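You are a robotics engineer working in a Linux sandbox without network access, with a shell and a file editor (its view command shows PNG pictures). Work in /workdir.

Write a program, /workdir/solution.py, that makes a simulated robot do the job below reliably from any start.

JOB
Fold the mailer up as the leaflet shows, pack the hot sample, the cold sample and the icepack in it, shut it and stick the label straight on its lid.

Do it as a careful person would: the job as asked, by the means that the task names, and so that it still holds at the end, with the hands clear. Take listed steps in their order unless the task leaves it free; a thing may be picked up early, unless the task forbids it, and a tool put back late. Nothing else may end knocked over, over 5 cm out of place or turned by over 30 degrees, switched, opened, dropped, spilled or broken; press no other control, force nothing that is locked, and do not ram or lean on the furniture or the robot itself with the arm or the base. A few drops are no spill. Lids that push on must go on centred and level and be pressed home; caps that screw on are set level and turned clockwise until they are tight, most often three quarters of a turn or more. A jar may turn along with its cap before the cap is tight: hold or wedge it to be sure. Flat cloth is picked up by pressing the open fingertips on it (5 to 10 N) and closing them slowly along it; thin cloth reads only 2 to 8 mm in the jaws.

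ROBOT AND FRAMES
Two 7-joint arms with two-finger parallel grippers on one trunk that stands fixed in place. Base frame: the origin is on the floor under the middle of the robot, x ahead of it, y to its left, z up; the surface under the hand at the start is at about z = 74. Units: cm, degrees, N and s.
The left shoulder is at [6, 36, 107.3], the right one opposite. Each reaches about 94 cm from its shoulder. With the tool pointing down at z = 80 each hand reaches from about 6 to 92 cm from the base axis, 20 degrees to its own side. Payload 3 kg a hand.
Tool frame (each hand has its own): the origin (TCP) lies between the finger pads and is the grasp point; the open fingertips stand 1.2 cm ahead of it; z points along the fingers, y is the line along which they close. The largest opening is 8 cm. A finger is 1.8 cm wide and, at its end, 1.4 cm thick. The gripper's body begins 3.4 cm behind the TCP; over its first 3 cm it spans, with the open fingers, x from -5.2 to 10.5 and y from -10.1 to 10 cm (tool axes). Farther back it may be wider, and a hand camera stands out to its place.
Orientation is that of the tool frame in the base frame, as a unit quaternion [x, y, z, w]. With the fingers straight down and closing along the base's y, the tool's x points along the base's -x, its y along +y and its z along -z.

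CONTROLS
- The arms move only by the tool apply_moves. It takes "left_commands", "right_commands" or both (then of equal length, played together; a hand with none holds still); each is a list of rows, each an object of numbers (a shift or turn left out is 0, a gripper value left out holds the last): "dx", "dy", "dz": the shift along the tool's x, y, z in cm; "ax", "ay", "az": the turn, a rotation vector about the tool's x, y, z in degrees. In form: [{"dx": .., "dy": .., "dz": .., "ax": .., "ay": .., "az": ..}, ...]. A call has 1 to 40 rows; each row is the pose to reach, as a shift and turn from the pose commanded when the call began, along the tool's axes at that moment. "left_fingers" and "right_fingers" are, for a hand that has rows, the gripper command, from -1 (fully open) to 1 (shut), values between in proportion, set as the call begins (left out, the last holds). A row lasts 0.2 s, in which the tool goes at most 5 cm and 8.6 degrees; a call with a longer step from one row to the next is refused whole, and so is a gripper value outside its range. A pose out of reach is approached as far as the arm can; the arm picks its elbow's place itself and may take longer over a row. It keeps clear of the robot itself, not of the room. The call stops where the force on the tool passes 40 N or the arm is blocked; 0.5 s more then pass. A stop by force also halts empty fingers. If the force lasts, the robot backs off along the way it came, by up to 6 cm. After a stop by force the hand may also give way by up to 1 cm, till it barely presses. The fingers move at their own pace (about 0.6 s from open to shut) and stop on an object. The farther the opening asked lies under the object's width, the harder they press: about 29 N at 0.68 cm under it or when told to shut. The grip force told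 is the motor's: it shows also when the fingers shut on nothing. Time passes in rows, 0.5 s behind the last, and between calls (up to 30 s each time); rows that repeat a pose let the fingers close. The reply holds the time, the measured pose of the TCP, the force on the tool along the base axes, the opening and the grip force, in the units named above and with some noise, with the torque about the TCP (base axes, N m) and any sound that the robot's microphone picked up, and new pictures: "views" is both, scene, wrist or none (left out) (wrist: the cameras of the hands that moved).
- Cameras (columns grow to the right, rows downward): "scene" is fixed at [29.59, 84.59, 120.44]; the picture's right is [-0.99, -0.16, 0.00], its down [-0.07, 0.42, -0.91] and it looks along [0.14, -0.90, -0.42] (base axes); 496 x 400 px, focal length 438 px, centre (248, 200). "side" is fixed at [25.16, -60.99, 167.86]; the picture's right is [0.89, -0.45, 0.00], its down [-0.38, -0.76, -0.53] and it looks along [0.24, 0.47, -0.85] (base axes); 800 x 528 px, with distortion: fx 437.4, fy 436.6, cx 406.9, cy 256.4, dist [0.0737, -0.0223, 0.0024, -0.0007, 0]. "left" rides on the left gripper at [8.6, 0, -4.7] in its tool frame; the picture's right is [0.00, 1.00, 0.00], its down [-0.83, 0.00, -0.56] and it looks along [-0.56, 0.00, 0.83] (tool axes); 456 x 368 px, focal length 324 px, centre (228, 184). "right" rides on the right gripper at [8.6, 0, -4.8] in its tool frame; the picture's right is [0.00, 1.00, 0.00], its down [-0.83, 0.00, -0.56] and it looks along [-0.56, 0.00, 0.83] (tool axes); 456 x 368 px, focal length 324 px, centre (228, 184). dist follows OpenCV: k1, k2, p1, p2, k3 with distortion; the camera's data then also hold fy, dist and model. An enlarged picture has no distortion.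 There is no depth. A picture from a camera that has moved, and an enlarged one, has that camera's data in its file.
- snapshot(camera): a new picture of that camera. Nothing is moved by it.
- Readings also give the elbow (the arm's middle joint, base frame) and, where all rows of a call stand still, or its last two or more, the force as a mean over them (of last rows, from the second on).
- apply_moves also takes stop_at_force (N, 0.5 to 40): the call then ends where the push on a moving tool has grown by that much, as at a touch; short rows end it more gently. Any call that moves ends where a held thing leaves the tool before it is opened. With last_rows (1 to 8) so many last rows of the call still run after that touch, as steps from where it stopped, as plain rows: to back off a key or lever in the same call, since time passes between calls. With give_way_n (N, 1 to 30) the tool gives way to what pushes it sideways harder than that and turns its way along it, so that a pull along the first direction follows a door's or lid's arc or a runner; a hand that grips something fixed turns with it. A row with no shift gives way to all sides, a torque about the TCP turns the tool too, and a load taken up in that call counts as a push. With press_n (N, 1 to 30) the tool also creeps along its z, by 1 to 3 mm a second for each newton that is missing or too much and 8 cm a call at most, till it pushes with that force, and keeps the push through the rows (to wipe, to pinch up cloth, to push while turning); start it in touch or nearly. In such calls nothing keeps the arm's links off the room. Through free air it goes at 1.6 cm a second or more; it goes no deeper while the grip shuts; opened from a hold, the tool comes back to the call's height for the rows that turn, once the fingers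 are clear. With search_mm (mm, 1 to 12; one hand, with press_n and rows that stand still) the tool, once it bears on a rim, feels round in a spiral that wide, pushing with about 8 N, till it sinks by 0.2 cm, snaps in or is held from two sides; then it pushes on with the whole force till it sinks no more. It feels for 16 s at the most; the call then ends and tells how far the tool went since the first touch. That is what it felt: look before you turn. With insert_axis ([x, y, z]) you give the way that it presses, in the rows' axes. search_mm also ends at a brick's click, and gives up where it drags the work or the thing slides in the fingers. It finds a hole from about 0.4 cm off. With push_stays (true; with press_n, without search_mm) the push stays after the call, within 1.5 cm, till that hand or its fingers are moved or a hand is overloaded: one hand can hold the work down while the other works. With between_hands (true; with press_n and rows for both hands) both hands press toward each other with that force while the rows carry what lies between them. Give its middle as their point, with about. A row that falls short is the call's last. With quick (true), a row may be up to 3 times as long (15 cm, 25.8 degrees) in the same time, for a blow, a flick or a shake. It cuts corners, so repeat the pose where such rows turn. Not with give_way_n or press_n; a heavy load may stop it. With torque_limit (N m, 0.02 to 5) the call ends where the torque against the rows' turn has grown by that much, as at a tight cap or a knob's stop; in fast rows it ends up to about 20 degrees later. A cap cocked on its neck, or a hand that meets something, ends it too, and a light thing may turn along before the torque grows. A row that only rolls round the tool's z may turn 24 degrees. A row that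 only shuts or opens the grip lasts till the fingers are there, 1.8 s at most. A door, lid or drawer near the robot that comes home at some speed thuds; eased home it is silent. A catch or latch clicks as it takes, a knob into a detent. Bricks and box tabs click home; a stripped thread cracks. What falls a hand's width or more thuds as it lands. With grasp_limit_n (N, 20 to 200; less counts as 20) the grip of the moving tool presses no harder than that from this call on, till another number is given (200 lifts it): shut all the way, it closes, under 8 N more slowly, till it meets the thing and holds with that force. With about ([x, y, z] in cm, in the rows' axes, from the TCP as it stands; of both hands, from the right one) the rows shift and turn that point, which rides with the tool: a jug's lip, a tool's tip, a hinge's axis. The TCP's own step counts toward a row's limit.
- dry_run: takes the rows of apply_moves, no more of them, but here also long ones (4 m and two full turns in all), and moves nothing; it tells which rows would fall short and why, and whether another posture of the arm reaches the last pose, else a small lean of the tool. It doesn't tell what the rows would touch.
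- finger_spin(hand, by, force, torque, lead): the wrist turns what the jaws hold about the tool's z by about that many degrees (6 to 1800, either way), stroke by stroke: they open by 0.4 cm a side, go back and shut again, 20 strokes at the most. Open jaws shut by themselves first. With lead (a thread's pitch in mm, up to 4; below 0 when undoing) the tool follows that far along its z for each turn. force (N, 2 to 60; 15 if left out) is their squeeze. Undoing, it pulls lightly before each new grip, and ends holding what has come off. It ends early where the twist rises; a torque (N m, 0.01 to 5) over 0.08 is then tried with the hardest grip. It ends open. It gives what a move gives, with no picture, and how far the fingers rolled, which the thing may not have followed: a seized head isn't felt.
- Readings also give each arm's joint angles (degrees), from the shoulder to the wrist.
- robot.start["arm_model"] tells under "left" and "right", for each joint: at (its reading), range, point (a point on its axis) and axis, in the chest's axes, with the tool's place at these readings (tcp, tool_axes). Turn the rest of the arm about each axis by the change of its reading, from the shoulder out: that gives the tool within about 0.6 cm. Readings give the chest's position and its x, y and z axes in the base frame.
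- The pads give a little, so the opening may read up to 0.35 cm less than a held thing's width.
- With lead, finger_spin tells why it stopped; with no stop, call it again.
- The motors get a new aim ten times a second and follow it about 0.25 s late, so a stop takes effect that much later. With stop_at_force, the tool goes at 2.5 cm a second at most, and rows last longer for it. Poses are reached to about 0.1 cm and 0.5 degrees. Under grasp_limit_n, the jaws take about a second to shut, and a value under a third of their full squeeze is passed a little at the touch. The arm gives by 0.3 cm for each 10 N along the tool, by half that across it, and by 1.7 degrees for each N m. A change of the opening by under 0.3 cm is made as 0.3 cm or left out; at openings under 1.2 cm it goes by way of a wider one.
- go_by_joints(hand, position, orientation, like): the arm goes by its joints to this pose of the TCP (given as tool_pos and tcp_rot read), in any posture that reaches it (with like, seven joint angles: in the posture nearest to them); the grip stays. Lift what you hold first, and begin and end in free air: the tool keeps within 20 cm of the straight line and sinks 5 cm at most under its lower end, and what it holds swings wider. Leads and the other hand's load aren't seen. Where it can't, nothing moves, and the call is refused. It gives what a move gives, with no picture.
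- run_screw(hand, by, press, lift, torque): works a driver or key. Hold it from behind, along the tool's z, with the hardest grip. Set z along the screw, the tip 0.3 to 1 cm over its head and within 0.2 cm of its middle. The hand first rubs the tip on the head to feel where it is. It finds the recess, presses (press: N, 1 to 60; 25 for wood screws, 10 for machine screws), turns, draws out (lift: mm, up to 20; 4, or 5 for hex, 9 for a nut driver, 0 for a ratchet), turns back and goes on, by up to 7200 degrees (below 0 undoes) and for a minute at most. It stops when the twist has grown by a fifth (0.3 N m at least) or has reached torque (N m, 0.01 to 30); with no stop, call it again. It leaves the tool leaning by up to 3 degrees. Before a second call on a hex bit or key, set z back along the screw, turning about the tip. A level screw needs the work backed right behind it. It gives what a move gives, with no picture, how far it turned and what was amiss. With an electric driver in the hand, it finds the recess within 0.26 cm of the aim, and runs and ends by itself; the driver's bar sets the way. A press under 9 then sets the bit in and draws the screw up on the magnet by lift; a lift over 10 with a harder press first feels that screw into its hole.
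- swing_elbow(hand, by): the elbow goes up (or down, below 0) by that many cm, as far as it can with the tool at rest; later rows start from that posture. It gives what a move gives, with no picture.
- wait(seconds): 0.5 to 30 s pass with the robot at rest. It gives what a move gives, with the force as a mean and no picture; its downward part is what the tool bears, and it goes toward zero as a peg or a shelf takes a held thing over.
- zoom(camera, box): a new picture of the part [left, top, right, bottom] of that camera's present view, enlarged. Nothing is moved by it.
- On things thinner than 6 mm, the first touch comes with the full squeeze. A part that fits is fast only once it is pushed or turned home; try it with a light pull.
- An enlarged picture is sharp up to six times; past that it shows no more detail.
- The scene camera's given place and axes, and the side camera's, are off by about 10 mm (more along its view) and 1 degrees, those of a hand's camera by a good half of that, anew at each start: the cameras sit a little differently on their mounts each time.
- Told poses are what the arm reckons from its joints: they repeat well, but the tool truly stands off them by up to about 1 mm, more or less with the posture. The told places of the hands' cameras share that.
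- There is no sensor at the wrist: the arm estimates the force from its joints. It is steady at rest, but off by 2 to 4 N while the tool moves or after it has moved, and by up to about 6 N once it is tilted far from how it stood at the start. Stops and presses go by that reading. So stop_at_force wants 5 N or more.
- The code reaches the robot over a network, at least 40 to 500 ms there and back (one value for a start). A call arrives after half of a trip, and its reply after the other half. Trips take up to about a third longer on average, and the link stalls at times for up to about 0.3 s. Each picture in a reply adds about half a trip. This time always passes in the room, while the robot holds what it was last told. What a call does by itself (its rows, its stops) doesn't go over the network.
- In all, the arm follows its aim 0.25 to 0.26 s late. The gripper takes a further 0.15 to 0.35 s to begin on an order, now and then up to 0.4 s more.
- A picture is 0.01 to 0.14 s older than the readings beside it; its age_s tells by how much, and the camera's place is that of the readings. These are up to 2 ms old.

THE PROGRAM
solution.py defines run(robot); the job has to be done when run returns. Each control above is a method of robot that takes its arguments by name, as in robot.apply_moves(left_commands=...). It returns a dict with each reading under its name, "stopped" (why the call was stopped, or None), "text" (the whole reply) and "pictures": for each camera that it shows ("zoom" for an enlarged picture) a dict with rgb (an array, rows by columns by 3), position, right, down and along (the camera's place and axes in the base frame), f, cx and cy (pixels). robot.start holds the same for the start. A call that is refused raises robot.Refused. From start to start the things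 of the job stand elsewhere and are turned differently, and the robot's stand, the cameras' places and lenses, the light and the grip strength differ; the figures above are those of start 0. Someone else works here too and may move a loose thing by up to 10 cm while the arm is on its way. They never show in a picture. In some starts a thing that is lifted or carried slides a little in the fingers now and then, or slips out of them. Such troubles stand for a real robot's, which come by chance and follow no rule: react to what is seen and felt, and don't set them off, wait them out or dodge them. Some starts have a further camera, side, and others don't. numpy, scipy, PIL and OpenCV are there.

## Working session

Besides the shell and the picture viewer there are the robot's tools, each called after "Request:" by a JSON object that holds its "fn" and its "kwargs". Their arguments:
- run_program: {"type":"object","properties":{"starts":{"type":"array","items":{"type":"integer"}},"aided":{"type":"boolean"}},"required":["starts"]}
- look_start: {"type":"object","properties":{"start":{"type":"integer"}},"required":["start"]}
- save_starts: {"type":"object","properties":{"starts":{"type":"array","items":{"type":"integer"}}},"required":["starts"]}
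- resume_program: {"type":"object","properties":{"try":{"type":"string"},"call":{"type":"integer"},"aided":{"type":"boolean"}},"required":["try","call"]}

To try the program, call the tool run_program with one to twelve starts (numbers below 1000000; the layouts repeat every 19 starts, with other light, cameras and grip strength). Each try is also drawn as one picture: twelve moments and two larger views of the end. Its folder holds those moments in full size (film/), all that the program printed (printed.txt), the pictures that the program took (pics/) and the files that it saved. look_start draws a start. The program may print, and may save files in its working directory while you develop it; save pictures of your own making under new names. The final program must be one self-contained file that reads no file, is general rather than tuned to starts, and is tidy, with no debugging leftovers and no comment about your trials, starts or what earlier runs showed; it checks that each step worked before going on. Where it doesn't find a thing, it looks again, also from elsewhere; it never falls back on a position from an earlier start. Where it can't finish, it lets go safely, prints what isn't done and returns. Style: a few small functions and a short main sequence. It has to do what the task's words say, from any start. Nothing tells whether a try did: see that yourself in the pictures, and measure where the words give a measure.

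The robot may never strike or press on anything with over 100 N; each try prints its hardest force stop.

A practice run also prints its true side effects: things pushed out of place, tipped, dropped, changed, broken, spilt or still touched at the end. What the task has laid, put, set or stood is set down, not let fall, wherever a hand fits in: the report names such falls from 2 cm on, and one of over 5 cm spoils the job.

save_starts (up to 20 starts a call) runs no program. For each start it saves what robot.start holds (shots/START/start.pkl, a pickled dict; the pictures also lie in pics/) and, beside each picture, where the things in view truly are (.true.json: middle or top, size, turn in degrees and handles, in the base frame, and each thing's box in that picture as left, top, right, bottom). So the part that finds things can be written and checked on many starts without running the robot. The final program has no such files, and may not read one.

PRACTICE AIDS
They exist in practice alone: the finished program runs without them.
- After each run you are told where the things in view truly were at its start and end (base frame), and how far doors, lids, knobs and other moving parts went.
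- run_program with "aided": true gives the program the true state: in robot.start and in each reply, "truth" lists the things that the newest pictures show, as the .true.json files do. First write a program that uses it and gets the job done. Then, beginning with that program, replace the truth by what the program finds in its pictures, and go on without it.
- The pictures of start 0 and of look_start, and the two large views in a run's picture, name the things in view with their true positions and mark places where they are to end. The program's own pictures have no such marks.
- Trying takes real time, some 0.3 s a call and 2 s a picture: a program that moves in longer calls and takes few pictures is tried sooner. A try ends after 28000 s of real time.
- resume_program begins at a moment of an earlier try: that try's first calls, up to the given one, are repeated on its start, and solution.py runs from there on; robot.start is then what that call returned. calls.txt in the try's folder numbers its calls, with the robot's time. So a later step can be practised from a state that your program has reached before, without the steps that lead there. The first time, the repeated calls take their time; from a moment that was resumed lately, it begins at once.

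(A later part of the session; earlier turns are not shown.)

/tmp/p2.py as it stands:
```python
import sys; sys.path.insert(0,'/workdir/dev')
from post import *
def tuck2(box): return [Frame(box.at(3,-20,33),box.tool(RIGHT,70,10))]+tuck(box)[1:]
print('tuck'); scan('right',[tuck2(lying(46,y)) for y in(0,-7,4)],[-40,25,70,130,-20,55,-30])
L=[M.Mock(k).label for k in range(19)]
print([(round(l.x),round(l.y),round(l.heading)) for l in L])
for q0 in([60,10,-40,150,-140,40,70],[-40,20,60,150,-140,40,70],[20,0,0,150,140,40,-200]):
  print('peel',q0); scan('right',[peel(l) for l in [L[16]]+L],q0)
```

```bash
cd /workdir/dev; cat src/p4.py
```

```text
# -------------------------------------------------------------------------------------------------- finding the things

BOX_EDGE = along(rectangle(-6.04, 6.04, -10.44, 10.44))
BOX_FRONT = tuple(part[BOX_EDGE[0][:, 0] < 4] for part in BOX_EDGE)


def slanted_views(arms, blank):
    arms.both(lambda side: [viewing(side, blank.at(6, 0, 0) + 5 * side * Y, 44, 85, 32)], OPEN)
    return arms.look(LEFT, RIGHT)


def survey(job):
    """Find the flat blank, true up the hand cameras on its outline and map the table."""
    arms, x = job.arms, (47, 54, 42, 50)[job.attempt]
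    arms.mount = {side: np.zeros(6) for side in HAND}
    arms.both(lambda side: [viewing(side, (x, 20 * side, TABLE), 56, 0, 10)], OPEN)
    views = arms.look(LEFT, RIGHT)
    blank, quality = find(views, MAILER, lying(x, 0), 35)
    if quality < 0.6:
        raise Missed("the flat mailer was not found")
    views += slanted_views(arms, blank)
    job.box, seen = fit_edge(views, blank, along(BLANK), CARD, (20, 10, 4, 3), list(arms.mount.values()))
    if seen < 0.4:
        raise Missed("the mailer's outline does not fit the pictures")
    job.room = Room(views, job.box)


def locate_blank(job):
    views = slanted_views(job.arms, job.box)
    job.box, seen = fit_edge(views, find(views, MAILER, job.box, 20)[0], along(BLANK), CARD, (10, 4, 3))
    if seen < 0.4:
        raise Missed("the flat mailer was not found")


def confirm_blank(job):
    """With the hands about to touch it, see that the blank still lies where it was."""
    points, normals = along(BLANK)
    wrong = 0
    for view in job.arms.look(LEFT, RIGHT):
        for colour, offset in ((card, 0.7), (wood, -0.7)):
            spots = job.box.spread(points + offset * normals) + CREASE * UP
            sight = view.camera().origin - spots
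            wrong += (votes([view], colour, spots[sight[:, 2] > 0.35 * np.linalg.norm(sight, axis=1)]) > 0).sum()
    if wrong > 12:
        raise Missed("the mailer has been moved")


def watching(box, side, yaw=65):
    """A pose from which a hand keeps the upright box in sight and is out of the other's way."""
    return viewing(side, box.at(0, 0, 3), 46, yaw, 46)


def locate_box(job, *sides):
    """Update the upright box's place from the watching hands' pictures."""
    for yaw in (50, 80, 65):
        box, seen = fit_edge(job.arms.look(*sides), job.box, BOX_FRONT, LID_TOP, (60, 60, 20, 6, 3))
        if seen > 0.4:
            job.box = box
            return
        job.arms.move({side: [watching(job.box, side, yaw)] for side in sides})
    raise Trouble("the box was not seen")


def search(arms, side, thing, spots, least):
    """Look for a thing from above one spot after another."""
    for x, y in spots:
        arms.go(side, viewing(side, (x, y, thing.top), 36, 0, 5), grip=OPEN)
        place, quality = find(arms.look(side), thing, lying(x, y), 24)
        if quality > least:
            return place
    raise Trouble(f"the {thing.name} was not found")


# ------------------------------------------------------------------------------------------------ front and back wall

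def shove(job, goal):
    """Slide the blank with a shut gripper standing in each notch between back ear and wing."""
    arms, box = job.arms, job.box
    route = [lying(*place) for place in job.room.route((box.x, box.y, box.heading), (goal.x + 1.5, goal.y, 0))]
    yaw = {side: job.room.hand_yaw(side, [place.at(13.3, 14.35 * side, 0) for place in [box] + route]) for side in HAND}

    def peg(place, side, height=0.05):
        return touching(place.at(13.3, 14.35 * side, height), goal.tool(side, yaw[side]))

    arms.both(lambda side: [peg(box, side, 14)], SHUT)
    arms.both(lambda side: [peg(box, side, 1.0)])
    confirm_blank(job)
    arms.both(lambda side: [peg(box, side)], step=0.25)
    arms.both(lambda side: [peg(place, side) for place in route + [goal.shifted(-0.6), goal]], step=1.2, turn=3)
    arms.both(lambda side: [peg(goal, side, 14)])
    job.box = goal


def square_up(job):
    """Bring the blank square to the table's edge, with the front wall jutting out over it."""
    goal = job.room.station(BLANK, [job.room.edge + 9.2], 32)
    if job.attempt:
        locate_blank(job)
    for _ in range(TRIES):
        shift, turn = goal.apart(job.box)
        if shift < 1.3 and turn < 4:
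            return
        shove(job, goal)
        locate_blank(job)
    raise Trouble("the blank would not slide into place")


def on_tuck(box, height, u=26.5, v=-7):
    return touching(box.at(u, v, height), box.tool(RIGHT, 90, 23), (FINGER_X, 0, TIP))


def pinch_front_wall(job):
    """The right hand holds the tuck flap down; the left lifts the front wall by its edge and pinches it."""
    arms, box = job.arms, job.box

    def under_edge(u, height, lean):
        return touching(box.at(u, 7, height), box.tool(LEFT, 90, 0, lean), (0, -OPEN / 2, -0.4))

    arms.move({RIGHT: [on_tuck(box, 12), on_tuck(box, 0.9)],
               LEFT: [Frame(box.at(-8, 7, 12), box.tool(LEFT, 90)), under_edge(-13.3, 3, 17)]}, {RIGHT: SHUT, LEFT: OPEN})
    confirm_blank(job)
    arms.go(RIGHT, on_tuck(box, -0.2), on_tuck(box, -0.2), step=0.2)
    arms.go(LEFT, under_edge(-12.7, 0, 17), step=1)
    arms.go(LEFT, under_edge(-12.1, 0, 17), under_edge(-11.9, 0.6, 22), under_edge(-11.7, 1.6, 31),
            under_edge(-11.4, 3.4, 44), step=0.3, turn=3)
    arms.pinch(LEFT, failure=Missed)


def on_front_wall(box, crease, floor, fold):
    """The left hand's pinch, with the floor raised by an angle about its back crease, and the front wall folded."""
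    u, w = np.array(crease) + 2 * FRONT * ray(180 - floor) + 3.65 * ray(180 - floor - fold)
    return Frame(box.at(u, 7, w), box.tool(LEFT, 90, 0, 90 - floor - fold))


def raise_walls(job):
    """Swing the floor over onto the lid to crease the back wall, and set it down with the front wall upright."""
    square_up(job)
    pinch_front_wall(job)
    arms, box = job.arms, job.box

    def swung(angle):
        lift = np.interp(angle, [0, 15, 100, 130], [0, 3, 3, 0])
        crease = (FRONT + WALL + np.interp(angle, [120, 150], [0, -2.5]), CREASE) + WALL * ray(180 - lift)
        return on_front_wall(box, crease, angle + lift, np.interp(angle, [0, 30, 60, 100, 140], [36, 30, 20, 8, 0]))

    def lowered(angle):
        return on_front_wall(box, (FRONT, 0.24), angle, np.interp(angle, [0, 30, 80], [90, 50, 14]))

    arms.go(LEFT, *map(swung, range(15, 111, 5)), slip=Trouble)
    arms.go(RIGHT, on_tuck(box, 2), on_tuck(box, 9, v=-12), on_tuck(box, 16, 20, -28))
    arms.go(LEFT, *map(swung, (115, 120, 125, 128, 131, 134, 136, 138, 140, 141, 142, 143, 144, 144)), slip=Trouble)
    arms.go(LEFT, *map(swung, range(139, 79, -5)), *map(lowered, range(80, -1, -5)), slip=Trouble)


# -------------------------------------------------------------------------------------------------------------- ears

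EARS_PLAN = {LEFT: np.array([(-6, -23.6), (-6, 23.6), (6, 23.6), (10, 15), (10, -15), (6, -23.6)]),
             RIGHT: np.array([(-9, -25), (-6, 23.6), (6, 23.6), (10, 15), (20, -24), (11, -30)])}


def holding(box, side, fold=90.0, press=0.0):
    """The pinch on the front wall by which a hand holds the box, pressing it down by so much."""
    pose = Frame(box.at(-FRONT, 6.6 * side, 5.0), box.tool(side, 90, 30))
    return pose.turned(box.v, fold - 90, box.at(-FRONT, 0, CREASE)).moved(-press * UP)


def make_room(job, side):
    """Move the box in the left hand's first pinch to where one side's ears can be folded, and press it down there."""
    def pinch(box, height):
        return on_front_wall(box, (FRONT, 0.24 + height), 0, 90)

    goal = job.room.station(EARS_PLAN[side], [x for x in (42, 40, 44, 38, 46, 48) if x > job.room.edge + 6.5], 38, job.box)
    job.arms.go(LEFT, pinch(job.box, 0.7), pinch(goal, 0.7), pinch(goal, 0.1), step=1.5, turn=3, slip=Trouble)
    job.arms.go(LEFT, pinch(goal, -0.25), step=0.2)
    job.box = goal


def hand_over(arms, box, side, fold=90.0):
    """Pinch the front wall with this hand, then let go with the other."""
    pose = holding(box, side, fold)
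    arms.go(side, pose.shifted(w=-4.2), grip=2.5)
    arms.go(side, pose.shifted(w=-1.5), step=2)
    arms.go(side, pose, step=0.3)
    arms.pinch(side)
    arms.go(-side, *[arms.aim[-side]] * 4, arms.aim[-side].shifted(w=-4.2), grip=2.5)


def park(arms, box, side):
    pose = arms.aim[side]
    arms.go(side, pose.moved(max(0, TABLE + 11 - pose.origin[2]) * UP), Frame(box.at(3, 25 * side, 18), pose.axes))


def fold_back_ear(arms, box, side):
    """Sweep the ear of the leaning back wall inwards with one finger."""
    up_wall, off_wall = ray(64), ray(154)

    def sweep(angle, gap=0.0):
        (cos, sin), early = ray(angle), np.interp(angle, [25, 80], [1, 0])
        u = FRONT + 4.1 * sin * off_wall[0] + 2.8 * up_wall[0] + gap
        axes = rotation(box.v, 15 * early) @ box.tool(side, max(90 - angle, 0)) @ rotation(Y, -27 * early)
        return touching(box.at(u, side * (9.98 + 4.1 * cos), 2.6 + 0.5 * early), axes, (0, FINGER_Y * side, TIP))

    start = sweep(0, 1.3)
    arms.regroup(side, Frame(box.at(7, 24 * side, 18), box.tool(side, 90)), CAMERA_OUT)
    arms.go(side, start.shifted(w=-5).moved(3 * side * box.v + 3 * UP), start.shifted(w=-4), grip=3)
    arms.go(side, start, *map(sweep, np.arange(7.5, 136, 7.5)), step=1.5)
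    arms.go(side, *map(sweep, (120, 105, 90, 80)), sweep(80).moved(6 * UP))


def fold_front_ear(arms, box, side):
    """Sweep the front wall's ear inwards with the shut fingers."""
    def sweep(angle, gap=0.0, up=0.0):
        cos, sin = ray(angle)
        off = FINGER_X * abs(cos) + 1.7 * abs(sin) + CARD / 2 + gap
        spot = box.at(-FRONT + 3.7 * sin - off * cos, side * (9.98 + 3.7 * cos + off * sin), 2.6 + up)
        return touching(spot, box.tool(side))

    arms.go(side, sweep(0, 1.2, 6), sweep(0, 1.2), *map(sweep, range(10, 151, 10)), grip=SHUT)
    arms.go(side, *map(sweep, (120, 100, 80, 60)), sweep(60, up=7))
    park(arms, box, side)


def fold_right_ears(job):
    make_room(job, RIGHT)
    fold_back_ear(job.arms, job.box, RIGHT)
    fold_front_ear(job.arms, job.box, RIGHT)


def fold_left_ears(job):
    make_room(job, LEFT)
    arms, box = job.arms, job.box
    arms.regroup(RIGHT, Frame(box.at(-2, -20, 18), box.tool(RIGHT, 90)), CAMERA_OUT)
    hand_over(arms, box, RIGHT)
    park(arms, box, LEFT)
    arms.go(RIGHT, holding(box, RIGHT, 90, 0.35), step=0.2)
    fold_back_ear(arms, box, LEFT)
    fold_front_ear(arms, box, LEFT)


# -------------------------------------------------------------------------------------------------------- side walls

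ROLLING_PLAN = np.array([(4, -24), (4, 23.6), (10, 23), (15, 19.6), (30, 8), (34, -21), (20, -24)])
PACKING_PLAN = np.array([(-14, -22), (-10, 19), (8, 19), (16, 14), (16, -22)])


def tipped(box, angle=87.0):
    """The box tipped about its floor's back crease, so that it lies on its back wall."""
    return box.turned(box.v, angle, box.at(FRONT, 0, CREASE))


def tipping(upright, on_back, angles):
    return [tipped(upright.towards(on_back, np.interp(angle, [10, 70], [0, 1])), angle) for angle in angles]


def lay_on_back(job):
    """Lay the box on its back wall, so that the side flaps stand free of the table."""
    arms, room = job.arms, job.room
    goal = room.station(ROLLING_PLAN, [x for x in (35, 33, 31.6) if x < room.edge + 9.5], 31, job.box)
    arms.regroup(LEFT, Frame(job.box.at(-3, 25, 22), job.box.tool(LEFT)), PLAIN)
    boxes = tipping(job.box, goal.shifted(2), np.linspace(5, 87, 17))
    arms.go(RIGHT, *[holding(box, RIGHT, 91, 0.12) for box in boxes], step=2, slip=Trouble)
    arms.go(RIGHT, holding(boxes[-1], RIGHT, 92, 0.2), holding(tipped(goal), RIGHT, 92, 0.2), step=0.5, slip=Trouble)
    job.box = goal


def leaning(box, side, out, back):
    return rotation(box.u, -side * out) @ box.tool(side, 0, 0, back)


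def against_flap(box, side, outer, top, inner, along_wall, u, back, out=0.0, gap=0.0):
    """One of the open fingers against the inner wall, with the side flap's three creases bent by these angles."""
    normal, axes = ray(outer + top + inner - 90), leaning(box, side, out, back)
    v, w = (6.32 * ray(outer) + 0.69 * ray(outer + top) + along_wall * ray(outer + top + inner)
            + (CARD / 2 + gap) * normal + (FLANK, CREASE))
    facing = np.clip(4 * (side * normal[0] * box.v + normal[1] * box.w) @ axes, -1, 1)
    spot = -FINGER_X * facing[0], -side * (3.8 + FINGER_Y / 2) - FINGER_Y / 2 * facing[1], TIP
    return touching(box.at(u, side * v, w), axes, spot)


def astride_wall(box, side, shift, height, width, back, out):
    """The fingers astride the side wall, the outer one's pad on the wall's outside."""
    corner = FINGER_X * abs(ray(back)[1])
    spot = box.at(-0.5, side * (FLANK + shift + corner * abs(ray(out)[1])), height + corner * ray(out)[0] * (width > 2))
    return touching(spot, leaning(box, side, out, back), (0, side * width / 2, TIP))


def swing_flap_over(arms, box, side):
    """Fold the outer wall up against the ears and bend the inner wall over its top."""
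    def bend(share):
        return against_flap(box, side, 90, 8 + 44 * share, 8, 3 + 1.5 * share, -3.8 + 2.8 * share, 70 - 40 * share, 52 * share)

    hold, box = box, box.shifted(w=0.15)
    start = against_flap(box, side, 0, 0, 0, 3, -3.8, 82, gap=2)
    arms.go(-side, holding(hold, -side, 84, 0.25), step=0.15, turn=2)
    arms.go(side, start.moved(12 * UP + 3 * side * box.v), start.moved(8 * UP), start, grip=7.6)
    arms.go(side, *[against_flap(box, side, a, min(a, 8), min(a, 8), 3, -3.8, 82) for a in range(0, 56, 5)], step=1)
    rising = [against_flap(box, side, a, 8, 8, 3, -3.8, np.interp(a, [55, 90], [82, 70])) for a in range(60, 91, 5)]
    arms.move({side: rising, -side: [holding(hold, -side, 85, 0.45)]}, step=1)
    arms.go(side, *map(bend, np.linspace(0, 1, 9)[1:]), step=1.2)


def squeeze_flap_in(arms, box, side):
    """Close the fingers on the side wall bit by bit, which rolls the inner wall down into the box."""
    box = box.shifted(w=0.15)
    arms.go(side, astride_wall(box, side, -0.1, 2.9, 7.6, 30, 52), astride_wall(box, side, -0.1, 2.9, 7.6, 26, 40), rows=2)
    for shift, height, width, back, out in ((-0.1, 2.9, 6.6, 22, 33), (-0.1, 2.8, 5.7, 17, 24), (-0.1, 2.7, 4.7, 11, 14),
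                                            (0.1, 2.5, 3.7, 5, 6), (0.1, 2.35, 2.8, 0, 4), (0.1, 2.3, 2.0, 0, 4)):
        arms.go(side, astride_wall(box, side, shift, height, width, back, out), grip=width, rows=2)


def lock_flap(arms, box, side):
    """Work the inner wall flat against the outer one, and rock it until its two tabs click into the floor."""
    def wall(back, out):
        return astride_wall(box, side, 0.14 + 0.012 * min(out, 0), 2.6, 1.0, back, out)

    clicks = arms.clicks
    arms.move({side: [astride_wall(box, side, 0.14, 2.5, 1.3, 0, 4)], -side: [holding(box, -side, 86, 0.6)]},
              {side: SHUT}, rows=5)
    for _ in range(TRIES):
        for _ in range(3):
            arms.go(side, wall(6, 4), wall(-2, 4), wall(0, 4), rows=2)
< truncated lines 322-328 >
...de, astride_wall(box, side, 0.14, 8.2, 1.0, 22, 0), rows=3)
    raise Trouble("the side wall's tabs did not click home")


def roll_side(arms, box, side):
    swing_flap_over(arms, box, side)
    squeeze_flap_in(arms, box, side)
    lock_flap(arms, box, side)


def roll_left_side(job):
    lay_on_back(job)
    roll_side(job.arms, tipped(job.box), LEFT)


def roll_right_side(job):
    arms, box = job.arms, tipped(job.box)
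    arms.go(LEFT, holding(box, LEFT, 88).shifted(w=-6).moved(3 * box.v), grip=2.5)
    arms.go(RIGHT, holding(box, RIGHT, 89, 0.25))
    hand_over(arms, box, LEFT, 88)
    arms.go(RIGHT, arms.aim[RIGHT].moved(8 * UP - 6 * box.v))
    arms.regroup(RIGHT, Frame(job.box.at(8, -25, 24), job.box.tool(RIGHT)), PLAIN)
    roll_side(arms, box, RIGHT)


def stand_up(job):
    arms, goal = job.arms, job.room.station(PACKING_PLAN, [46], 42)
    arms.go(RIGHT, arms.aim[RIGHT].moved(10 * UP - 8 * job.box.v))
    arms.regroup(RIGHT, Frame(goal.at(-3, -27, 26), goal.tool(RIGHT)), PLAIN)
    boxes = tipping(goal, job.box, np.linspace(87, 0, 18))
    arms.go(LEFT, *[holding(box, LEFT, 89) for box in boxes], step=2, slip=Trouble)
    job.box = goal


# ----------------------------------------------------------------------------------------------------------- packing

def put_in(job, slot):
    """Lower what the left hand holds into the box, leaning the hand so that it clears the walls, and let go."""
    arms, box = job.arms, job.box

    def over(u, v, height):
        return touching(box.at(u, v, height), box.tool(LEFT, 0, -2 * slot, 6))

    arms.go(LEFT, over(-1.5, 15, 9.5), over(0, slot, 9.5), over(0, slot, 4), slip=Missed)
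    arms.go(LEFT, over(0, slot, 2.0 + 0.11 * abs(slot)), step=0.5, slip=Missed)
    arms.go(LEFT, *[arms.aim[LEFT]] * 4, over(0, slot, 8.5), over(-1.5, 15, 8.5), over(-2, 26, 12),
            grip=arms.opening(LEFT) + 0.7)


def pack(job, thing, slot):
    arms, box = job.arms, job.box
    arms.go(RIGHT, watching(box, RIGHT), grip=OPEN)
    item = search(arms, LEFT, thing, [(50, 33), (62, 42), (42, 42), (48, 14)], 0.5)

    def grasp(height):
        axes, away = lying(0, 0).tool(LEFT, (20 - item.heading) % 180 - 20), item.origin[:2] - LEFT_SHOULDER
        lean = max(0, 2.6 * (29.5 + 0.35 * height - np.linalg.norm(away))) * (axes[:2, 1] @ away) / np.linalg.norm(away)
        return touching(item.origin + (height - 0.9) * UP, axes @ rotation(X, lean))

    arms.go(LEFT, grasp(7), grip=6.2)
    item, quality = find(arms.look(LEFT), thing, item, 3, 20)
    if quality < 0.5:
        raise Missed(f"the {thing.name} has been moved")
    arms.go(LEFT, grasp(2.5))
    arms.go(LEFT, grasp(0), step=0.8)
    arms.grip(SHUT, LEFT)
    if abs(arms.opening(LEFT) - thing.width) > 0.5:
        raise Missed(f"the fingers did not get hold of the {thing.name}")
    beside = touching(box.at(-3, max(27, box.local(item.origin)[1] - 6), 9.5), box.tool(LEFT))
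    arms.go(LEFT, grasp(5), beside, slip=Missed)
    locate_box(job, RIGHT)
    put_in(job, slot)


# --------------------------------------------------------------------------------------------------------------- lid

def lidded(box, angle):
    """The box's frame carried along with the lid, which is shut at angle 0 and upright at 90."""
    return box.turned(box.v, angle - 90, box.at(FRONT, 0, WALL + CREASE))


def crease_tuck(job):
    """The left hand holds the box; the right pinches the tuck flap and bends it while it leans the lid back."""
    arms, box = job.arms, job.box

    def flap(lid_angle, bend, out=4.3):
        lid = lidded(box, lid_angle)
        crease = lid.at(FRONT, -3, WALL + CREASE + LID)
        return Frame(crease + out * lid.w, lid.tool(RIGHT, 90, 18)).turned(box.v, -bend, crease)

    arms.move({LEFT: [holding(box, LEFT, 90, 0.3)], RIGHT: [Frame(box.at(3, -14, 33), box.tool(RIGHT, 70, 10))]})
    arms.go(RIGHT, flap(90, 0, 10), flap(90, 0), grip=6)
    arms.pinch(RIGHT)
    arms.go(RIGHT, *[flap(min(90 + bend * 0.5625, 135), bend) for bend in [*range(8, 121, 8), 120]])
    arms.go(RIGHT, *[flap(135 - 10 * share, 120 - 50 * share) for share in np.linspace(0, 1, 7)[1:]])
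    arms.go(RIGHT, flap(125, 70), flap(125, 70), flap(120, 65, 10), grip=5)
    arms.go(RIGHT, Frame(box.at(3, -22, 30), box.tool(RIGHT, 60, 10)))
    arms.regroup(RIGHT, watching(box, RIGHT), PLAIN)
    arms.go(LEFT, *[arms.aim[LEFT]] * 3, arms.aim[LEFT].shifted(w=-5), Frame(box.at(-5, 22, 16), box.tool(LEFT, 30)), grip=3)


def on_wing(lid, side, bend, out):
    crease = lid.at(FRONT, 9.2 * side, 13.0)
    return Frame(crease + out * side * lid.v, lid.tool(side, -90, 55)).turned(side * lid.w, bend, crease)


def astride_lid(lid, side, out, forward):
    """The fingertips' middle so far outside a wing's crease and so far in front of the lid."""
    return touching(lid.at(FRONT - forward, side * (9.2 + out), 13.9), lid.tool(side, -90, 65), (FINGER_X, 0, TIP))


def behind_wing(lid, side, bend, gap=0.0):
    """The front finger against the outside of a wing that is bent by this angle."""
    (cos, sin), late = ray(bend), np.interp(bend, [80, 100], [0, 0.7])
    out, forward = (5.4 - late) * cos + CREASE * sin + gap, (5.4 - late) * sin - CREASE * cos - 3.15 + late
    return astride_lid(lid, side, out, forward)


def squeezing(lid, side, width, depth=3.3):
    return astride_lid(lid, side, -depth, width / 2 - CARD / 2)


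def crease_wings(job):
    """Bend both wings forward by a pinch, then push them on until the fingers can squeeze them onto the lid."""
    arms = job.arms
    arms.both(lambda side: [watching(job.box, side)], OPEN)
    locate_box(job, LEFT, RIGHT)
    lid = lidded(job.box, 110)
    for side in HAND:
        arms.regroup(side, on_wing(lid, side, 0, 13), SIDEWAYS)
    arms.both(lambda side: [on_wing(lid, side, 0, 4)], 5, step=3)
    arms.pinch(LEFT, RIGHT)
    arms.both(lambda side: [on_wing(lid, side, bend, 4) for bend in np.linspace(0, 62, 10)[1:]])
    arms.both(lambda side: [on_wing(lid, side, 62, 4)] * 2 + [on_wing(lid, side, bend, 8) for bend in np.linspace(62, 10, 8)]
              + [behind_wing(lid, side, 31, 1.5)], 4.9)
    arms.both(lambda side: [behind_wing(lid, side, bend) for bend in (31, *range(40, 121, 10))], step=1)
    for width, depth, grip in ((3.2, 3.0, 3.2), (2.0, 3.3, 2.0), (1.4, 3.3, 1.2), (0.8, 3.3, SHUT)):
        arms.both(lambda side: [squeezing(lid, side, width, depth)] * 3, grip)
    if not all(0.45 < arms.opening(side) < 1.0 for side in HAND):
        raise Trouble("the wings are not folded onto the lid")


def bring_lid_forward(arms, box):
    """Bend the lid's own crease so far that the lid stays a little forward of upright, and let the wings spring out."""
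    angles = [*np.linspace(110, 58, 8)[1:], 58, 58, *np.linspace(58, 83, 4)[1:]]
    arms.both(lambda side: [squeezing(lidded(box, angle), side, 0.8) for angle in angles])
    arms.both(lambda side: [squeezing(lidded(box, 83), side, 3.6, depth) for depth in (3.1, 3.1, 2, 1, 0, -1.5, -3)], 3.6)


def on_lid(angle, distance=7.0):
    return (FRONT, WALL + CREASE) + distance * ray(180 - angle) + CARD / 2 * ray(90 - angle)


def on_flap(angle, bend):
    return (FRONT, WALL + CREASE) + LID * ray(180 - angle) + 3 * ray(180 - angle + bend) + CARD / 2 * ray(90 - angle + bend)


def span(bend):
    return np.linalg.norm(on_lid(0) - on_flap(0, bend))


def tuck_in(arms, box):
    """With one finger on the lid and one on the tuck flap, bend the flap under, lead it inside and press the lid home."""
    def finger(side, spot, lean, width, out=0.0):
        axes = box.tool(side, -90, 65, lean)
        return touching(box.at(spot[0], side * (6.6 + out), spot[1]), axes, (-FINGER_X, -side * width / 2, TIP))

    def front(side, angle, bend, up=0.0, out=0.0):
        return finger(side, on_flap(angle, bend) + (0, up), -25, -span(66), out)

    def across(side, angle, bend):
        du, dw = on_lid(angle) - on_flap(angle, bend)
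        return finger(side, on_lid(angle), np.degrees(np.arctan2(dw, du)), span(bend))

    arms.both(lambda side: [front(side, 83, 60, 2, 6), front(side, 83, 60, 2)], span(66))
    arms.both(lambda side: [front(side, 78, 60), front(side, 70, 63), front(side, 62, 66), across(side, 55, 66)], step=1)
    for angle, bend in ((54, 80), (53, 95), (52, 108), (51, 120)):
        arms.both(lambda side: [across(side, angle, bend)] * 2, span(bend))
    arms.both(lambda side: [across(side, angle, 120) for angle in (45, 40, 35, 30, 26, 22)])
    arms.both(lambda side: [finger(side, on_lid(19), 16, 5.5)] * 3, 5.5)
    arms.both(lambda side: [finger(side, on_lid(17), 10, 7)] * 3, 7)
    arms.both(lambda side: [finger(side, on_lid(angle), 5, 7) for angle in (12, 8, 4, 2, 0, -2, -2)])
    arms.both(lambda side: [finger(side, on_lid(20), 5, 7), finger(side, on_lid(40), 0, 7, 10),
                            Frame(box.at(0, 24 * side, 22), box.tool(side, -60, 30))])


def check_shut(job, side):
    """Seen from one side, no card may show over the far side of the lid or in front of the box."""
    clear = [job.box.at(u, -9.2 * side, LID_TOP + 2) for u in range(-5, 5)] + [job.box.at(-7, v, 0) for v in range(-8, 9, 2)]
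    if (votes(job.arms.look(side), card, np.array(clear)) > 0).sum() > 2:
        raise Trouble("the lid is not down in the box")


def shut_lid(job):
    bring_lid_forward(job.arms, job.box)
    tuck_in(job.arms, job.box)
    job.arms.move({LEFT: [watching(job.box, LEFT)], RIGHT: [Frame(job.box.at(0, -30, 28), job.box.tool(RIGHT))]})
    locate_box(job, LEFT)
    check_shut(job, LEFT)


# ------------------------------------------------------------------------------------------------------------- label

def lower_pad(label, u, height, width, lean):
    """The right hand's nearer finger, with the spot of its pad that meets the label's end at this place."""
    return touching(label.at(u, 0, height), label.tool(RIGHT, 90, 0, lean), (0, width / 2, TIP - 1.5))


def label_end(label, free, angle, width=0.0, lean=42.0):
    """That pad at the label's near end, when so much of the label stands up from where it sticks by this angle."""
    cos, sin = ray(angle)
    return lower_pad(label, -5 + free - free * cos, free * sin, width, lean)


def peel_label(job):
    """Lift the label's overhanging end with one finger, pinch it and peel the label off the feeder."""
    arms = job.arms
    label = search(arms, RIGHT, LABEL, [(53, -41), (62, -46), (46, -32)], 0.7)
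    label = lying(label.x, label.y, (label.heading + 90) % 180 - 90, LABEL.top)
    under = label_end(label, 3.3, -10, 4.4)
    arms.regroup(RIGHT, under.shifted(w=-3).moved(12 * UP), REACHING_OUT)
    arms.go(RIGHT, under.shifted(w=-5).moved(4 * UP), under.shifted(w=-4), grip=4.4)
    seen, quality = find(arms.look(RIGHT), LABEL, label, 2, 10)
    if quality < 0.5 or label.apart(seen)[0] > 1:
        raise Missed("the label has been moved")
    arms.go(RIGHT, under, step=1.5)
    arms.go(RIGHT, *[label_end(label, 3.3, angle, 4.4) for angle in (0, 10, 20)], step=0.3)
    for angle, width in ((30, 2.8), (40, 1.3), (48, SHUT)):
        arms.go(RIGHT, label_end(label, 3.3, angle, width), grip=width, rows=4)
    arms.go(RIGHT, label_end(label, 11, 48), step=0.5)
    arms.go(RIGHT, label_end(label, 16, 48), step=1)
    left_behind = [label.at(u, v, 0) for u in range(-2, 3) for v in (-2.6, 2.6)]
    if (votes(arms.look(RIGHT), white, np.array(left_behind)) > 0).sum() > 4:
        raise Missed("the label did not come off the feeder")


def label_place(box):
    return box.shifted(0, -2, LID_TOP)


def stick_label(job):
    """Lay the label on from its far end, pin it with the upper finger and open the lower one off its glue."""
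    arms = job.arms
    arms.regroup(RIGHT, label_end(label_place(job.box), 10, 52, lean=45).moved(8 * UP), REACHING_OUT)
    locate_box(job, LEFT)
    label = label_place(job.box).shifted(-0.3)

    def pinning(height, width, lean):
        return touching(label.at(0, 0, height), label.tool(RIGHT, 90, 0, lean), (0, -width / 2, TIP))

    laying = [label_end(label, *way, lean=45) for way in ((10, 52), (10, 45), (10, 35), (7.6, 34), (4.5, 37))]
    arms.go(RIGHT, laying[0].moved(6 * UP), laying[0].moved(UP))
    arms.go(RIGHT, *laying, step=0.4)
    arms.go(RIGHT, lower_pad(label, -4.05, 2.7, 2, 40), lower_pad(label, -4.15, 2.6, 4.2, 30),
            lower_pad(label, -4.25, 2.3, 4.2, 15), lower_pad(label, -4.35, 2.0, 4.2, -3), grip=4.2)
    arms.go(RIGHT, pinning(0.3, 4.2, -5), pinning(-0.35, 4.2, -6), pinning(-0.35, 4.2, -6), step=0.35)
    for width, lean in ((5.5, -5), (6.8, -4), (OPEN, -3)):
        arms.go(RIGHT, pinning(-0.35, width, lean), grip=width, rows=2)
    arms.go(RIGHT, pinning(4, OPEN, -3))


def press_label(job):
    """Press the label on along its length, take the hands away and see that it is straight."""
    arms, label = job.arms, label_place(job.box)

    def dab(u, height):
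        return touching(label.at(u, 0, height), label.tool(RIGHT, 90))

    for u in (3.3, 0, -3.3):
        arms.go(RIGHT, dab(u, 2.5), dab(u, 0.7), grip=SHUT, rows=2)
        arms.go(RIGHT, dab(u, -0.25), dab(u, -0.25), dab(u, 0.7), step=0.25)
    arms.go(RIGHT, dab(-3.3, 10), watching(job.box, RIGHT), grip=OPEN)
    locate_box(job, LEFT, RIGHT)
    seen, quality = find(arms.look(LEFT, RIGHT), LABEL, label_place(job.box), 5, 30, TABLE + LID_TOP)
    if quality < 0.7 or label_place(job.box).apart(seen)[1] > 5:
        raise Trouble("the label does not lie straight on the lid")
    check_shut(job, LEFT)


# --------------------------------------------------------------------------------------------------------------- job

STEPS = [
    ("find the mailer", survey),
    ("fold up the front and back walls", raise_walls),
    ("fold in the right ears", fold_right_ears),
    ("fold in the left ears", fold_left_ears),
    ("roll in the left side", roll_left_side),
    ("roll in the right side", roll_right_side),
    ("stand the box up", stand_up),
    ("crease the tuck flap", crease_tuck),
    ("pack the hot sample", lambda job: pack(job, HOT, -5.1)),
    ("pack the cold sample", lambda job: pack(job, COLD, 0)),
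    ("pack the icepack", lambda job: pack(job, ICEPACK, 5.1)),
    ("crease the wings", crease_wings),
    ("shut the lid", shut_lid),
    ("peel off the label", peel_label),
    ("stick the label on", stick_label),
    ("press the label on", press_label),
]


def do(job, step):
    """Carry out a step, beginning it again after a miss."""
    for job.attempt in range(TRIES):
        try:
            return step(job)
        except Missed:
            if job.attempt == TRIES - 1:
                raise
            job.arms.withdraw()


def run(robot):
    job = Job(robot)
    for done, (name, step) in enumerate(STEPS):
        try:
            do(job, step)
        except (Trouble, robot.Refused) as trouble:
            print(f"Could not {name}: {trouble}. Not done: {', '.join(name for name, _ in STEPS[done:])}.")
            return job.arms.withdraw()
```

```bash
cd /workdir/dev; cat src/p2.py; sed -n 315,332p src/p4.py; cat harness.py; cat mk2.sh; cat x1.py; cat lg.py
```

```text
# ------------------------------------------------------------------------------------------------------------ vision

def excess(rgb, more, less):
    return (rgb[..., more] - rgb[..., less]) / (rgb.sum(-1) + 30)


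def wood(rgb):
    return excess(rgb, 0, 2) > 0.05


def card(rgb):
    return excess(rgb, 2, 0) > 0.12


def red(rgb):
    return excess(rgb, 0, 1) > 0.12


def blue(rgb):
    return (excess(rgb, 2, 1) > 0.07) & (rgb[..., 2] > 110)


def teal(rgb):
    return (excess(rgb, 1, 0) > 0.09) & (excess(rgb, 2, 1) < 0.05)


def white(rgb):
    return (abs(excess(rgb, 2, 0)) < 0.06) & (rgb.min(-1) > 120)


class Thing:
    """What is known of a thing beforehand: coloured patches on its top, the height of that top, and its width."""

    def __init__(self, name, colour, patches, top, width=None):
        self.name, self.colour, self.patches, self.top, self.width = name, colour, patches, top, width


BAND_AND_CAP = [rectangle(-3.35, 1.65, 0.25, 1.6), rectangle(2.4, 4.0, -0.8, 0.8)]
MAILER = Thing("mailer", card, [BLANK], TABLE + CARD)
HOT = Thing("hot sample", red, BAND_AND_CAP, TABLE + 2.05, 4.0)
COLD = Thing("cold sample", blue, BAND_AND_CAP, TABLE + 2.05, 4.0)
ICEPACK = Thing("icepack", teal, [rectangle(-4.1, 4.1, -2.2, 2.2)], TABLE + 1.6, 4.4)
LABEL = Thing("label", white, [rectangle(-5, 5, -3, 3)], TABLE + 7.5)


class View:
    """A hand camera's picture, with the correction (shift and turn) of that camera's mount."""

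    def __init__(self, picture, mount):
        self.picture, self.mount = picture, mount
        self.rgb = gaussian_filter(np.asarray(picture["rgb"], np.float32), (0.7, 0.7, 0))

    def camera(self):
        told = Frame(self.picture["position"], np.column_stack([self.picture[k] for k in ("right", "down", "along")]))
        return Frame(told.at(*self.mount[:3]), told.axes @ rotation(self.mount[3:], 1))

    def project(self, points):
        seen = self.camera().local(points)
        centre = np.array([self.picture["cx"], self.picture["cy"]]) - 0.5
        return centre + self.picture["f"] * seen[..., :2] / np.maximum(seen[..., 2:], 0.01)

    def read(self, pixels):
        """The colours at these pixels; not a number outside the picture."""
        where = [pixels[..., 1], pixels[..., 0]]
        return np.stack([map_coordinates(self.rgb[..., c], where, order=1, cval=np.nan) for c in range(3)], -1)


def votes(views, colour, points):
    """For each point, from 1 where all views that show it see this colour there, to -1 where none does."""
    seen = np.array([view.read(view.project(points)) for view in views])
    shown = np.isfinite(seen[..., 0]).sum(0)
    return ((2 * colour(seen).sum(0) - shown) / np.maximum(shown, 1)).astype(np.float32)


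def grid(xs, ys, z):
    return np.stack(np.broadcast_arrays(xs[:, None], ys[None, :], z), -1)


def stencil(patch, heading, cell, radius):
    """Weights that add up to 1/2 on the patch and to -1/2 on a rim around it."""
    corners = radius + lying(0, 0, heading).spread(patch)[:, 1::-1] / cell
    inside = cv2.fillPoly(np.zeros((2 * radius + 1,) * 2, np.uint8), [np.int32(16 * corners)], 1, shift=4)
    rim = cv2.dilate(inside, np.ones((3, 3), np.uint8), iterations=radius // 10) - inside
    return (inside / inside.sum() - rim / rim.sum()).astype(np.float32) / 2


def find(views, thing, near, reach, turn=180.0, top=None):
    """Where a thing's patches fit the pictures best, and how well (1 is perfect)."""
    size = 1.2 * np.linalg.norm(np.vstack(thing.patches), axis=1).max()
    top = top or thing.top
    for radius, notch in ((30, 5), (100, 1)):
        cell = size / radius
        span = cell * np.arange(-(int(reach / cell) + radius), int(reach / cell) + radius + 1)
        seen, fits = votes(views, thing.colour, grid(near.x + span, near.y + span, top)), []
        seen = cv2.morphologyEx(seen, cv2.MORPH_CLOSE, np.ones((3, 3)), iterations=round(0.2 / cell))
        for heading in near.heading + notch * np.arange(-(turn // notch), turn // notch + 1):
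            match = np.prod([cv2.matchTemplate(seen, stencil(patch, heading, cell, radius), cv2.TM_CCORR).clip(0)
                             for patch in thing.patches], 0) ** (1 / len(thing.patches))
            i, j = np.unravel_index(match.argmax(), match.shape)
            fits.append((match[i, j], near.x + span[i + radius], near.y + span[j + radius], heading))
        quality, *place = max(fits)
        near, reach, turn = lying(*place, top), 3 * cell, notch
    return near, quality


def along(outline, gap=0.6):
    """Points along the edges of a closed outline that runs clockwise, and its outward normals there."""
    points, normals = [], []
    for a, b in zip(outline, np.roll(outline, -1, 0)):
        length = np.linalg.norm(b - a)
        for share in np.linspace(0.4 / length, 1 - 0.4 / length, int(length / gap) if length > 1.2 else 0):
            points.append(a + share * (b - a))
            normals.append((a[1] - b[1], b[0] - a[0]) / length)
    return np.array(points), np.array(normals)


def card_edges(view, points, normals, reach):
    """Where card gives way to wood near these points: which were found, their pixels, the normals in the picture."""
    pixels = view.project(points)
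    tangent = view.project(points + 0.1 * np.cross(normals, UP)) - pixels
    across = tangent[:, ::-1] * (1, -1) / np.linalg.norm(tangent, axis=1)[:, None]
    across *= np.sign((across * (view.project(points + 0.1 * normals) - pixels)).sum(1))[:, None]
    steps = np.arange(-reach - 3, reach + 3.01, 0.5)
    line = view.read(pixels[:, None] + steps[:, None] * across[:, None])
    tint = line[..., 2] - line[..., 0]
    drop = np.nan_to_num(tint[:, 4:-8] - tint[:, 8:-4]) * card(line[:, :-12]) * wood(line[:, 12:])
    best = drop.argmax(1).clip(1, drop.shape[1] - 2)
    before, peak, after = (drop[np.arange(len(best)), best + k] for k in (-1, 0, 1))
    found = (peak > 20) & (peak >= before) & (peak >= after)
    shift = steps[best + 6] + 0.25 * (before - after) / np.minimum(before - 2 * peak + after, -1e-6)
    return found, pixels + shift[:, None] * across, across


def silhouette(view, box, edge, height):
    """Points and normals of an edge as the camera sees it: the top of walls that face away, else their foot."""
    points, normals = box.spread(edge[0]), box.spread(edge[1]) - box.origin
    facing = ((view.camera().origin - points) * normals).sum(1) > 0
    return points + np.where(facing, CREASE, height)[:, None] * UP, normals


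def fit_edge(views, box, edge, height, reaches, mounts=()):
    """Fit the mailer's place, and any given camera mounts, to its edge; also tells the least share that a view saw."""
    def placed(x):
        for i, mount in enumerate(mounts):
            mount[:] = x[3 + 6 * i:9 + 6 * i]
        return [silhouette(view, lying(*x[:3]), edge, height) for view in views]

    def misfit(x):
        gaps = [((view.project(points) - pixels) * across).sum(1)[found]
                for view, (points, _), (found, pixels, across) in zip(views, placed(x), seen)]
        return np.concatenate(gaps + [1.2 * x[3:], 0.05 * (x[:3] - start[:3])])

    x = start = np.concatenate([(box.x, box.y, box.heading), *mounts])
    for reach in reaches:
        seen = [card_edges(view, *shape, reach) for view, shape in zip(views, placed(x))]
        x = least_squares(misfit, x, loss="cauchy", f_scale=0.15 * reach).x
    shown = [np.isfinite(view.read(view.project(points))[:, 0]).sum() for view, (points, _) in zip(views, placed(x))]
    return lying(*x[:3]), min(found.sum() / max(count, 10) for (found, _, _), count in zip(seen, shown))



    clicks = arms.clicks
    arms.move({side: [astride_wall(box, side, 0.14, 2.5, 1.3, 0, 4)], -side: [holding(box, -side, 86, 0.6)]},
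              {side: SHUT}, rows=5)
    for _ in range(TRIES):
        for _ in range(3):
            arms.go(side, wall(6, 4), wall(-2, 4), wall(0, 4), rows=2)
            if arms.opening(side) < 1.0:
                break
        for out in (-5, -10, -14):
            arms.go(side, wall(0, out), rows=3)
        if arms.clicks >= clicks + 2:
            arms.go(side, astride_wall(box, side, 0.14, 2.5, 1.0, 0, -8), grip=3, rows=3)
            return arms.go(side, astride_wall(box, side, 0.14, 8.2, 1.0, 22, 0), rows=3)
    raise Trouble("the side wall's tabs did not click home")


def roll_side(arms, box, side):


# ======================= development harness =======================
import pickle, glob, sys, os, traceback
np.set_printoptions(precision=2, suppress=True, linewidth=200)
LOG = []; TRUTH = {}; SAVED = []
SH = {'front wall': 'F', 'back wall': 'B', 'lid': 'lid', 'tuck flap': 'tuck'}
def short(n):
    n = n[7:]
    if n in SH: return SH[n]
    w = n.split()
    return w[0][0].upper() + {'front ear': 'fe', 'back ear': 'be', 'outer wall': 'ow', 'wall top': 'wt', 'inner wall': 'iw', 'lid wing': 'wing'}[' '.join(w[1:])]
def say(*a):
    with open('log.txt', 'a') as f: print(*a, file=f)
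def caller():
    f = sys._getframe(2); names = []
    while f:
        n = f.f_code.co_name
        if n not in ('send', 'move', 'go', 'both', 'grip', 'do', 'run', 'wrapped', 'call', 'step', '<lambda>', '<listcomp>', 'look') and f.f_globals is globals(): names.append(f'{n}:{f.f_lineno}')
        f = f.f_back
    return ' '.join(names[:2])
def folds(things, hide=()):
    return ' '.join(f"{short(n)}={t['now']:.0f}" for n, t in sorted(things.items()) if 'now' in t and n.startswith('mailer ') and abs(t['now']) > 1.5 and short(n) not in hide)
def boxerr(job):
    t = TRUTH.get('mailer')
    if not t or job.box is None: return ''
    b = tipped(job.box) if t['tilt'] > 45 else job.box
    return f"box{(np.array(t['centre']) - b.origin).round(1)} {(t['yaw'] + 90 - job.box.heading + 180) % 360 - 180:.1f} tilt{t['tilt']}"
class Spy:
    def __init__(s, robot):
        s.robot, s.n, s.job = robot, 0, None; s.start, s.Refused = robot.start, robot.Refused
    def __getattr__(s, name):
        def call(**k):
            who = caller()
            if name == 'apply_moves' and who.split(':')[0] in WATCH: k['views'] = 'wrist'
            r = getattr(s.robot, name)(**k); s.n += 1
            T = {t['name']: t for t in r.get('truth') or []}; TRUTH.update(T)
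            if name != 'snapshot':
                odd = [l[:260] for l in r['text'].split('\n') if l and not l.startswith(('time_s', 'left_', 'right_', 'chest', 'stops so', 'left joints', 'right joints')) and 'png' not in l]
                hands = [h for h in HAND.values() if h + '_commands' in k or k.get('hand') == h]
                say(f"  {s.n} t={r['time_s']} {who}", *[f"{h[0].upper()}{'*' * (h in hands)} F{np.round(r[h + '_wrist_force']).astype(int).tolist()} o{r[h + '_opening']}" + (f" q{np.round(r[h + '_joint angles']).astype(int).tolist()} e{r[h + '_elbow'][1]:.0f}" if h in hands else '') for h in HAND.values()], folds(T), boxerr(s.job) if 'mailer' in T else '', '!!' + str(odd) if odd else '')
            return r
        return call
WATCH = ('pinch', 'lock_flap', 'swing_flap_over', 'fold_back_ear', 'fold_front_ear', 'tuck_in', 'crease_tuck', 'bring_lid_forward')
def spy_on(name, report):
    f = globals()[name]
    def wrapped(*a, **k):
        r = f(*a, **k); report(r, *a, **k); return r
    globals()[name] = wrapped
def off(f, t, add=0, per=360):
    return f"err{np.array([f.x - t['centre'][0], f.y - t['centre'][1], (f.heading - t['yaw'] - add + per / 2) % per - per / 2]).round(2)}" if t else ''
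spy_on('fit_edge', lambda r, *a, **k: say('   fit', np.array([r[0].x, r[0].y, r[0].heading]), round(r[1], 2), off(r[0], TRUTH.get('mailer'), 90)))
spy_on('find', lambda r, v, th, *a, **k: say('   find', th.name, np.array([r[0].x, r[0].y, r[0].heading]), round(float(r[1]), 2), off(r[0], TRUTH.get(th.name), 90 * (th in (MAILER, LABEL)), 180)))
def pack_state(job, k, t):
    a = job.arms
    return dict(k=k, t=t, pos={s: a.pose(s).origin for s in HAND}, aim={s: (f.origin, f.axes) for s, f in a.aim.items()}, mount=a.mount, box=(job.box.origin, job.box.axes), edge=job.room.edge)
def overview(job):
    T = {}
    for c in ('scene', 'side'):
        if c in CAMS: T.update({t['name']: t for t in job.arms.robot.snapshot(camera=c).get('truth') or []})
    return T
def run(robot):
    global CAMS
    spy = Spy(robot); job = spy.job = Job(spy); first = 0; CAMS = ['scene']
    try: robot.snapshot(camera='side'); CAMS.append('side'); spy.n += 1
    except robot.Refused: pass
    if robot.start['time_s'] > 0:
        for f in sorted(glob.glob('/workdir/runs/*/steps.pkl')):
            free, states = pickle.load(open(f, 'rb'))
            for S in states:
                if abs(S['t'] - robot.start['time_s']) < 3 and all(np.linalg.norm(S['pos'][s] - job.arms.pose(s).origin) < 0.1 for s in HAND):
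                    first, src = S['k'], f; job.box = Frame(*S['box']); job.arms.aim = {s: Frame(*v) for s, v in S['aim'].items()}; job.arms.mount = S['mount']
                    job.room = Room.__new__(Room); job.room.free, job.room.edge = free, S['edge']
        say('resumed', first, src)
    for k, (name, step) in list(enumerate(STEPS))[first:LAST]:
        def wrapped(job):
            try: return step(job)
            except Missed as e: say('MISSED', name, e); print('missed', name, e); raise
        failed = None
        try: do(job, wrapped)
        except Exception as e:
            failed = e; say('FAILED', name, repr(e), '' if isinstance(e, Trouble) else traceback.format_exc()); print('FAILED', name, repr(e)[:150])
        n = spy.n
        if job.room and not failed:
            SAVED.append(pack_state(job, k + 1, job.arms.reading['time_s'])); pickle.dump((np.float32(job.room.free), SAVED), open('steps.pkl', 'wb'))
        T = overview(job)
        say(f"STEP {k} {name} call={n} t={job.arms.reading['time_s']}", boxerr(job) if 'mailer' in T else '', folds(T),
            *[f"{n[:3]}{job.box.local(np.array(T[n]['centre'])).round(1)}/{T[n]['yaw'] - job.box.heading:.0f}/{T[n]['tilt']}" for n in ('hot sample', 'cold sample', 'icepack', 'label') if n in T and job.box and np.linalg.norm(job.box.local(np.array(T[n]['centre']))) < 15],
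            (job.room.edge, round(job.box.x, 1), round(job.box.y, 1)) if job.room else '')
        if failed: return job.arms.withdraw()
LAST = 99
#!/bin/bash
# mk2.sh [h] [extra...]: build solution.py, with the harness if the first argument is h
cd /workdir; cat dev/src/p1.py dev/src/p2.py dev/src/p3.py dev/src/p4.py > dev/sol.py
if [ "$1" = h ]; then shift; cat dev/sol.py dev/harness.py "$@" > solution.py; else cp dev/sol.py solution.py; fi
python3 -m py_compile solution.py

WATCH = ()
def locate_box(job, *s): pass
def check_shut(job, s): pass
def air_pinch(self, *sides, failure=None): self.grip(SHUT, *sides)
Arms.pinch = air_pinch
def prep(job):
    arms = job.arms; goal = job.box = job.room.station(PACKING_PLAN, [46], 42)
    arms.regroup(RIGHT, Frame(goal.at(-3, -27, 26), goal.tool(RIGHT)), PLAIN)
    arms.regroup(LEFT, holding(goal, LEFT, 89).moved(10 * UP), [33, 20, 8, 142, 99, 20, -146])
def after(job):
    job.arms.move({LEFT: [watching(job.box, LEFT)], RIGHT: [Frame(job.box.at(0, -30, 28), job.box.tool(RIGHT))]})
def reach_test(job):
    arms = job.arms; arms.regroup(LEFT, Frame((75, 30, 108), job.box.tool(LEFT)), PLAIN)
    for rows in ([dict(dx=-4.0 * k) for k in range(1, 8)], [dict(dx=0.0)] * 2, [dict(dx=4.0)] * 2):
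        r = arms.robot.apply_moves(left_commands=rows); say(r['left_tool_pos'], r['stopped'])
def tolerant(f):
    def g(job):
        try: f(job)
        except Missed: raise
        except (Trouble, job.arms.robot.Refused) as e: say('TROUBLE', e); print('trouble', str(e)[:100]); job.arms.withdraw()
    return g
STEPS = [STEPS[0], ('prep', prep)] + [(n, tolerant(f)) for n, f in STEPS[7:11] + [('after', after)] + STEPS[13:15] + [('reach', reach_test)]]
import sys,re,glob
# lg.py run start [pattern] [before]: compact view of a log
f=glob.glob(f'/workdir/runs/{sys.argv[1]}_start{sys.argv[2]}/log.txt')[0]; L=open(f).read().split('\n'); pat=sys.argv[3] if len(sys.argv)>3 else '.'; B=int(sys.argv[4]) if len(sys.argv)>4 else 0
keep=sorted({j for i,l in enumerate(L) if re.search(pat,l) for j in range(max(0,i-B),i+1)})
for i in keep: print(re.sub(r'\s+',' ',L[i].replace(', ',',').replace('; the commanded pose is now the measured one','')))
```

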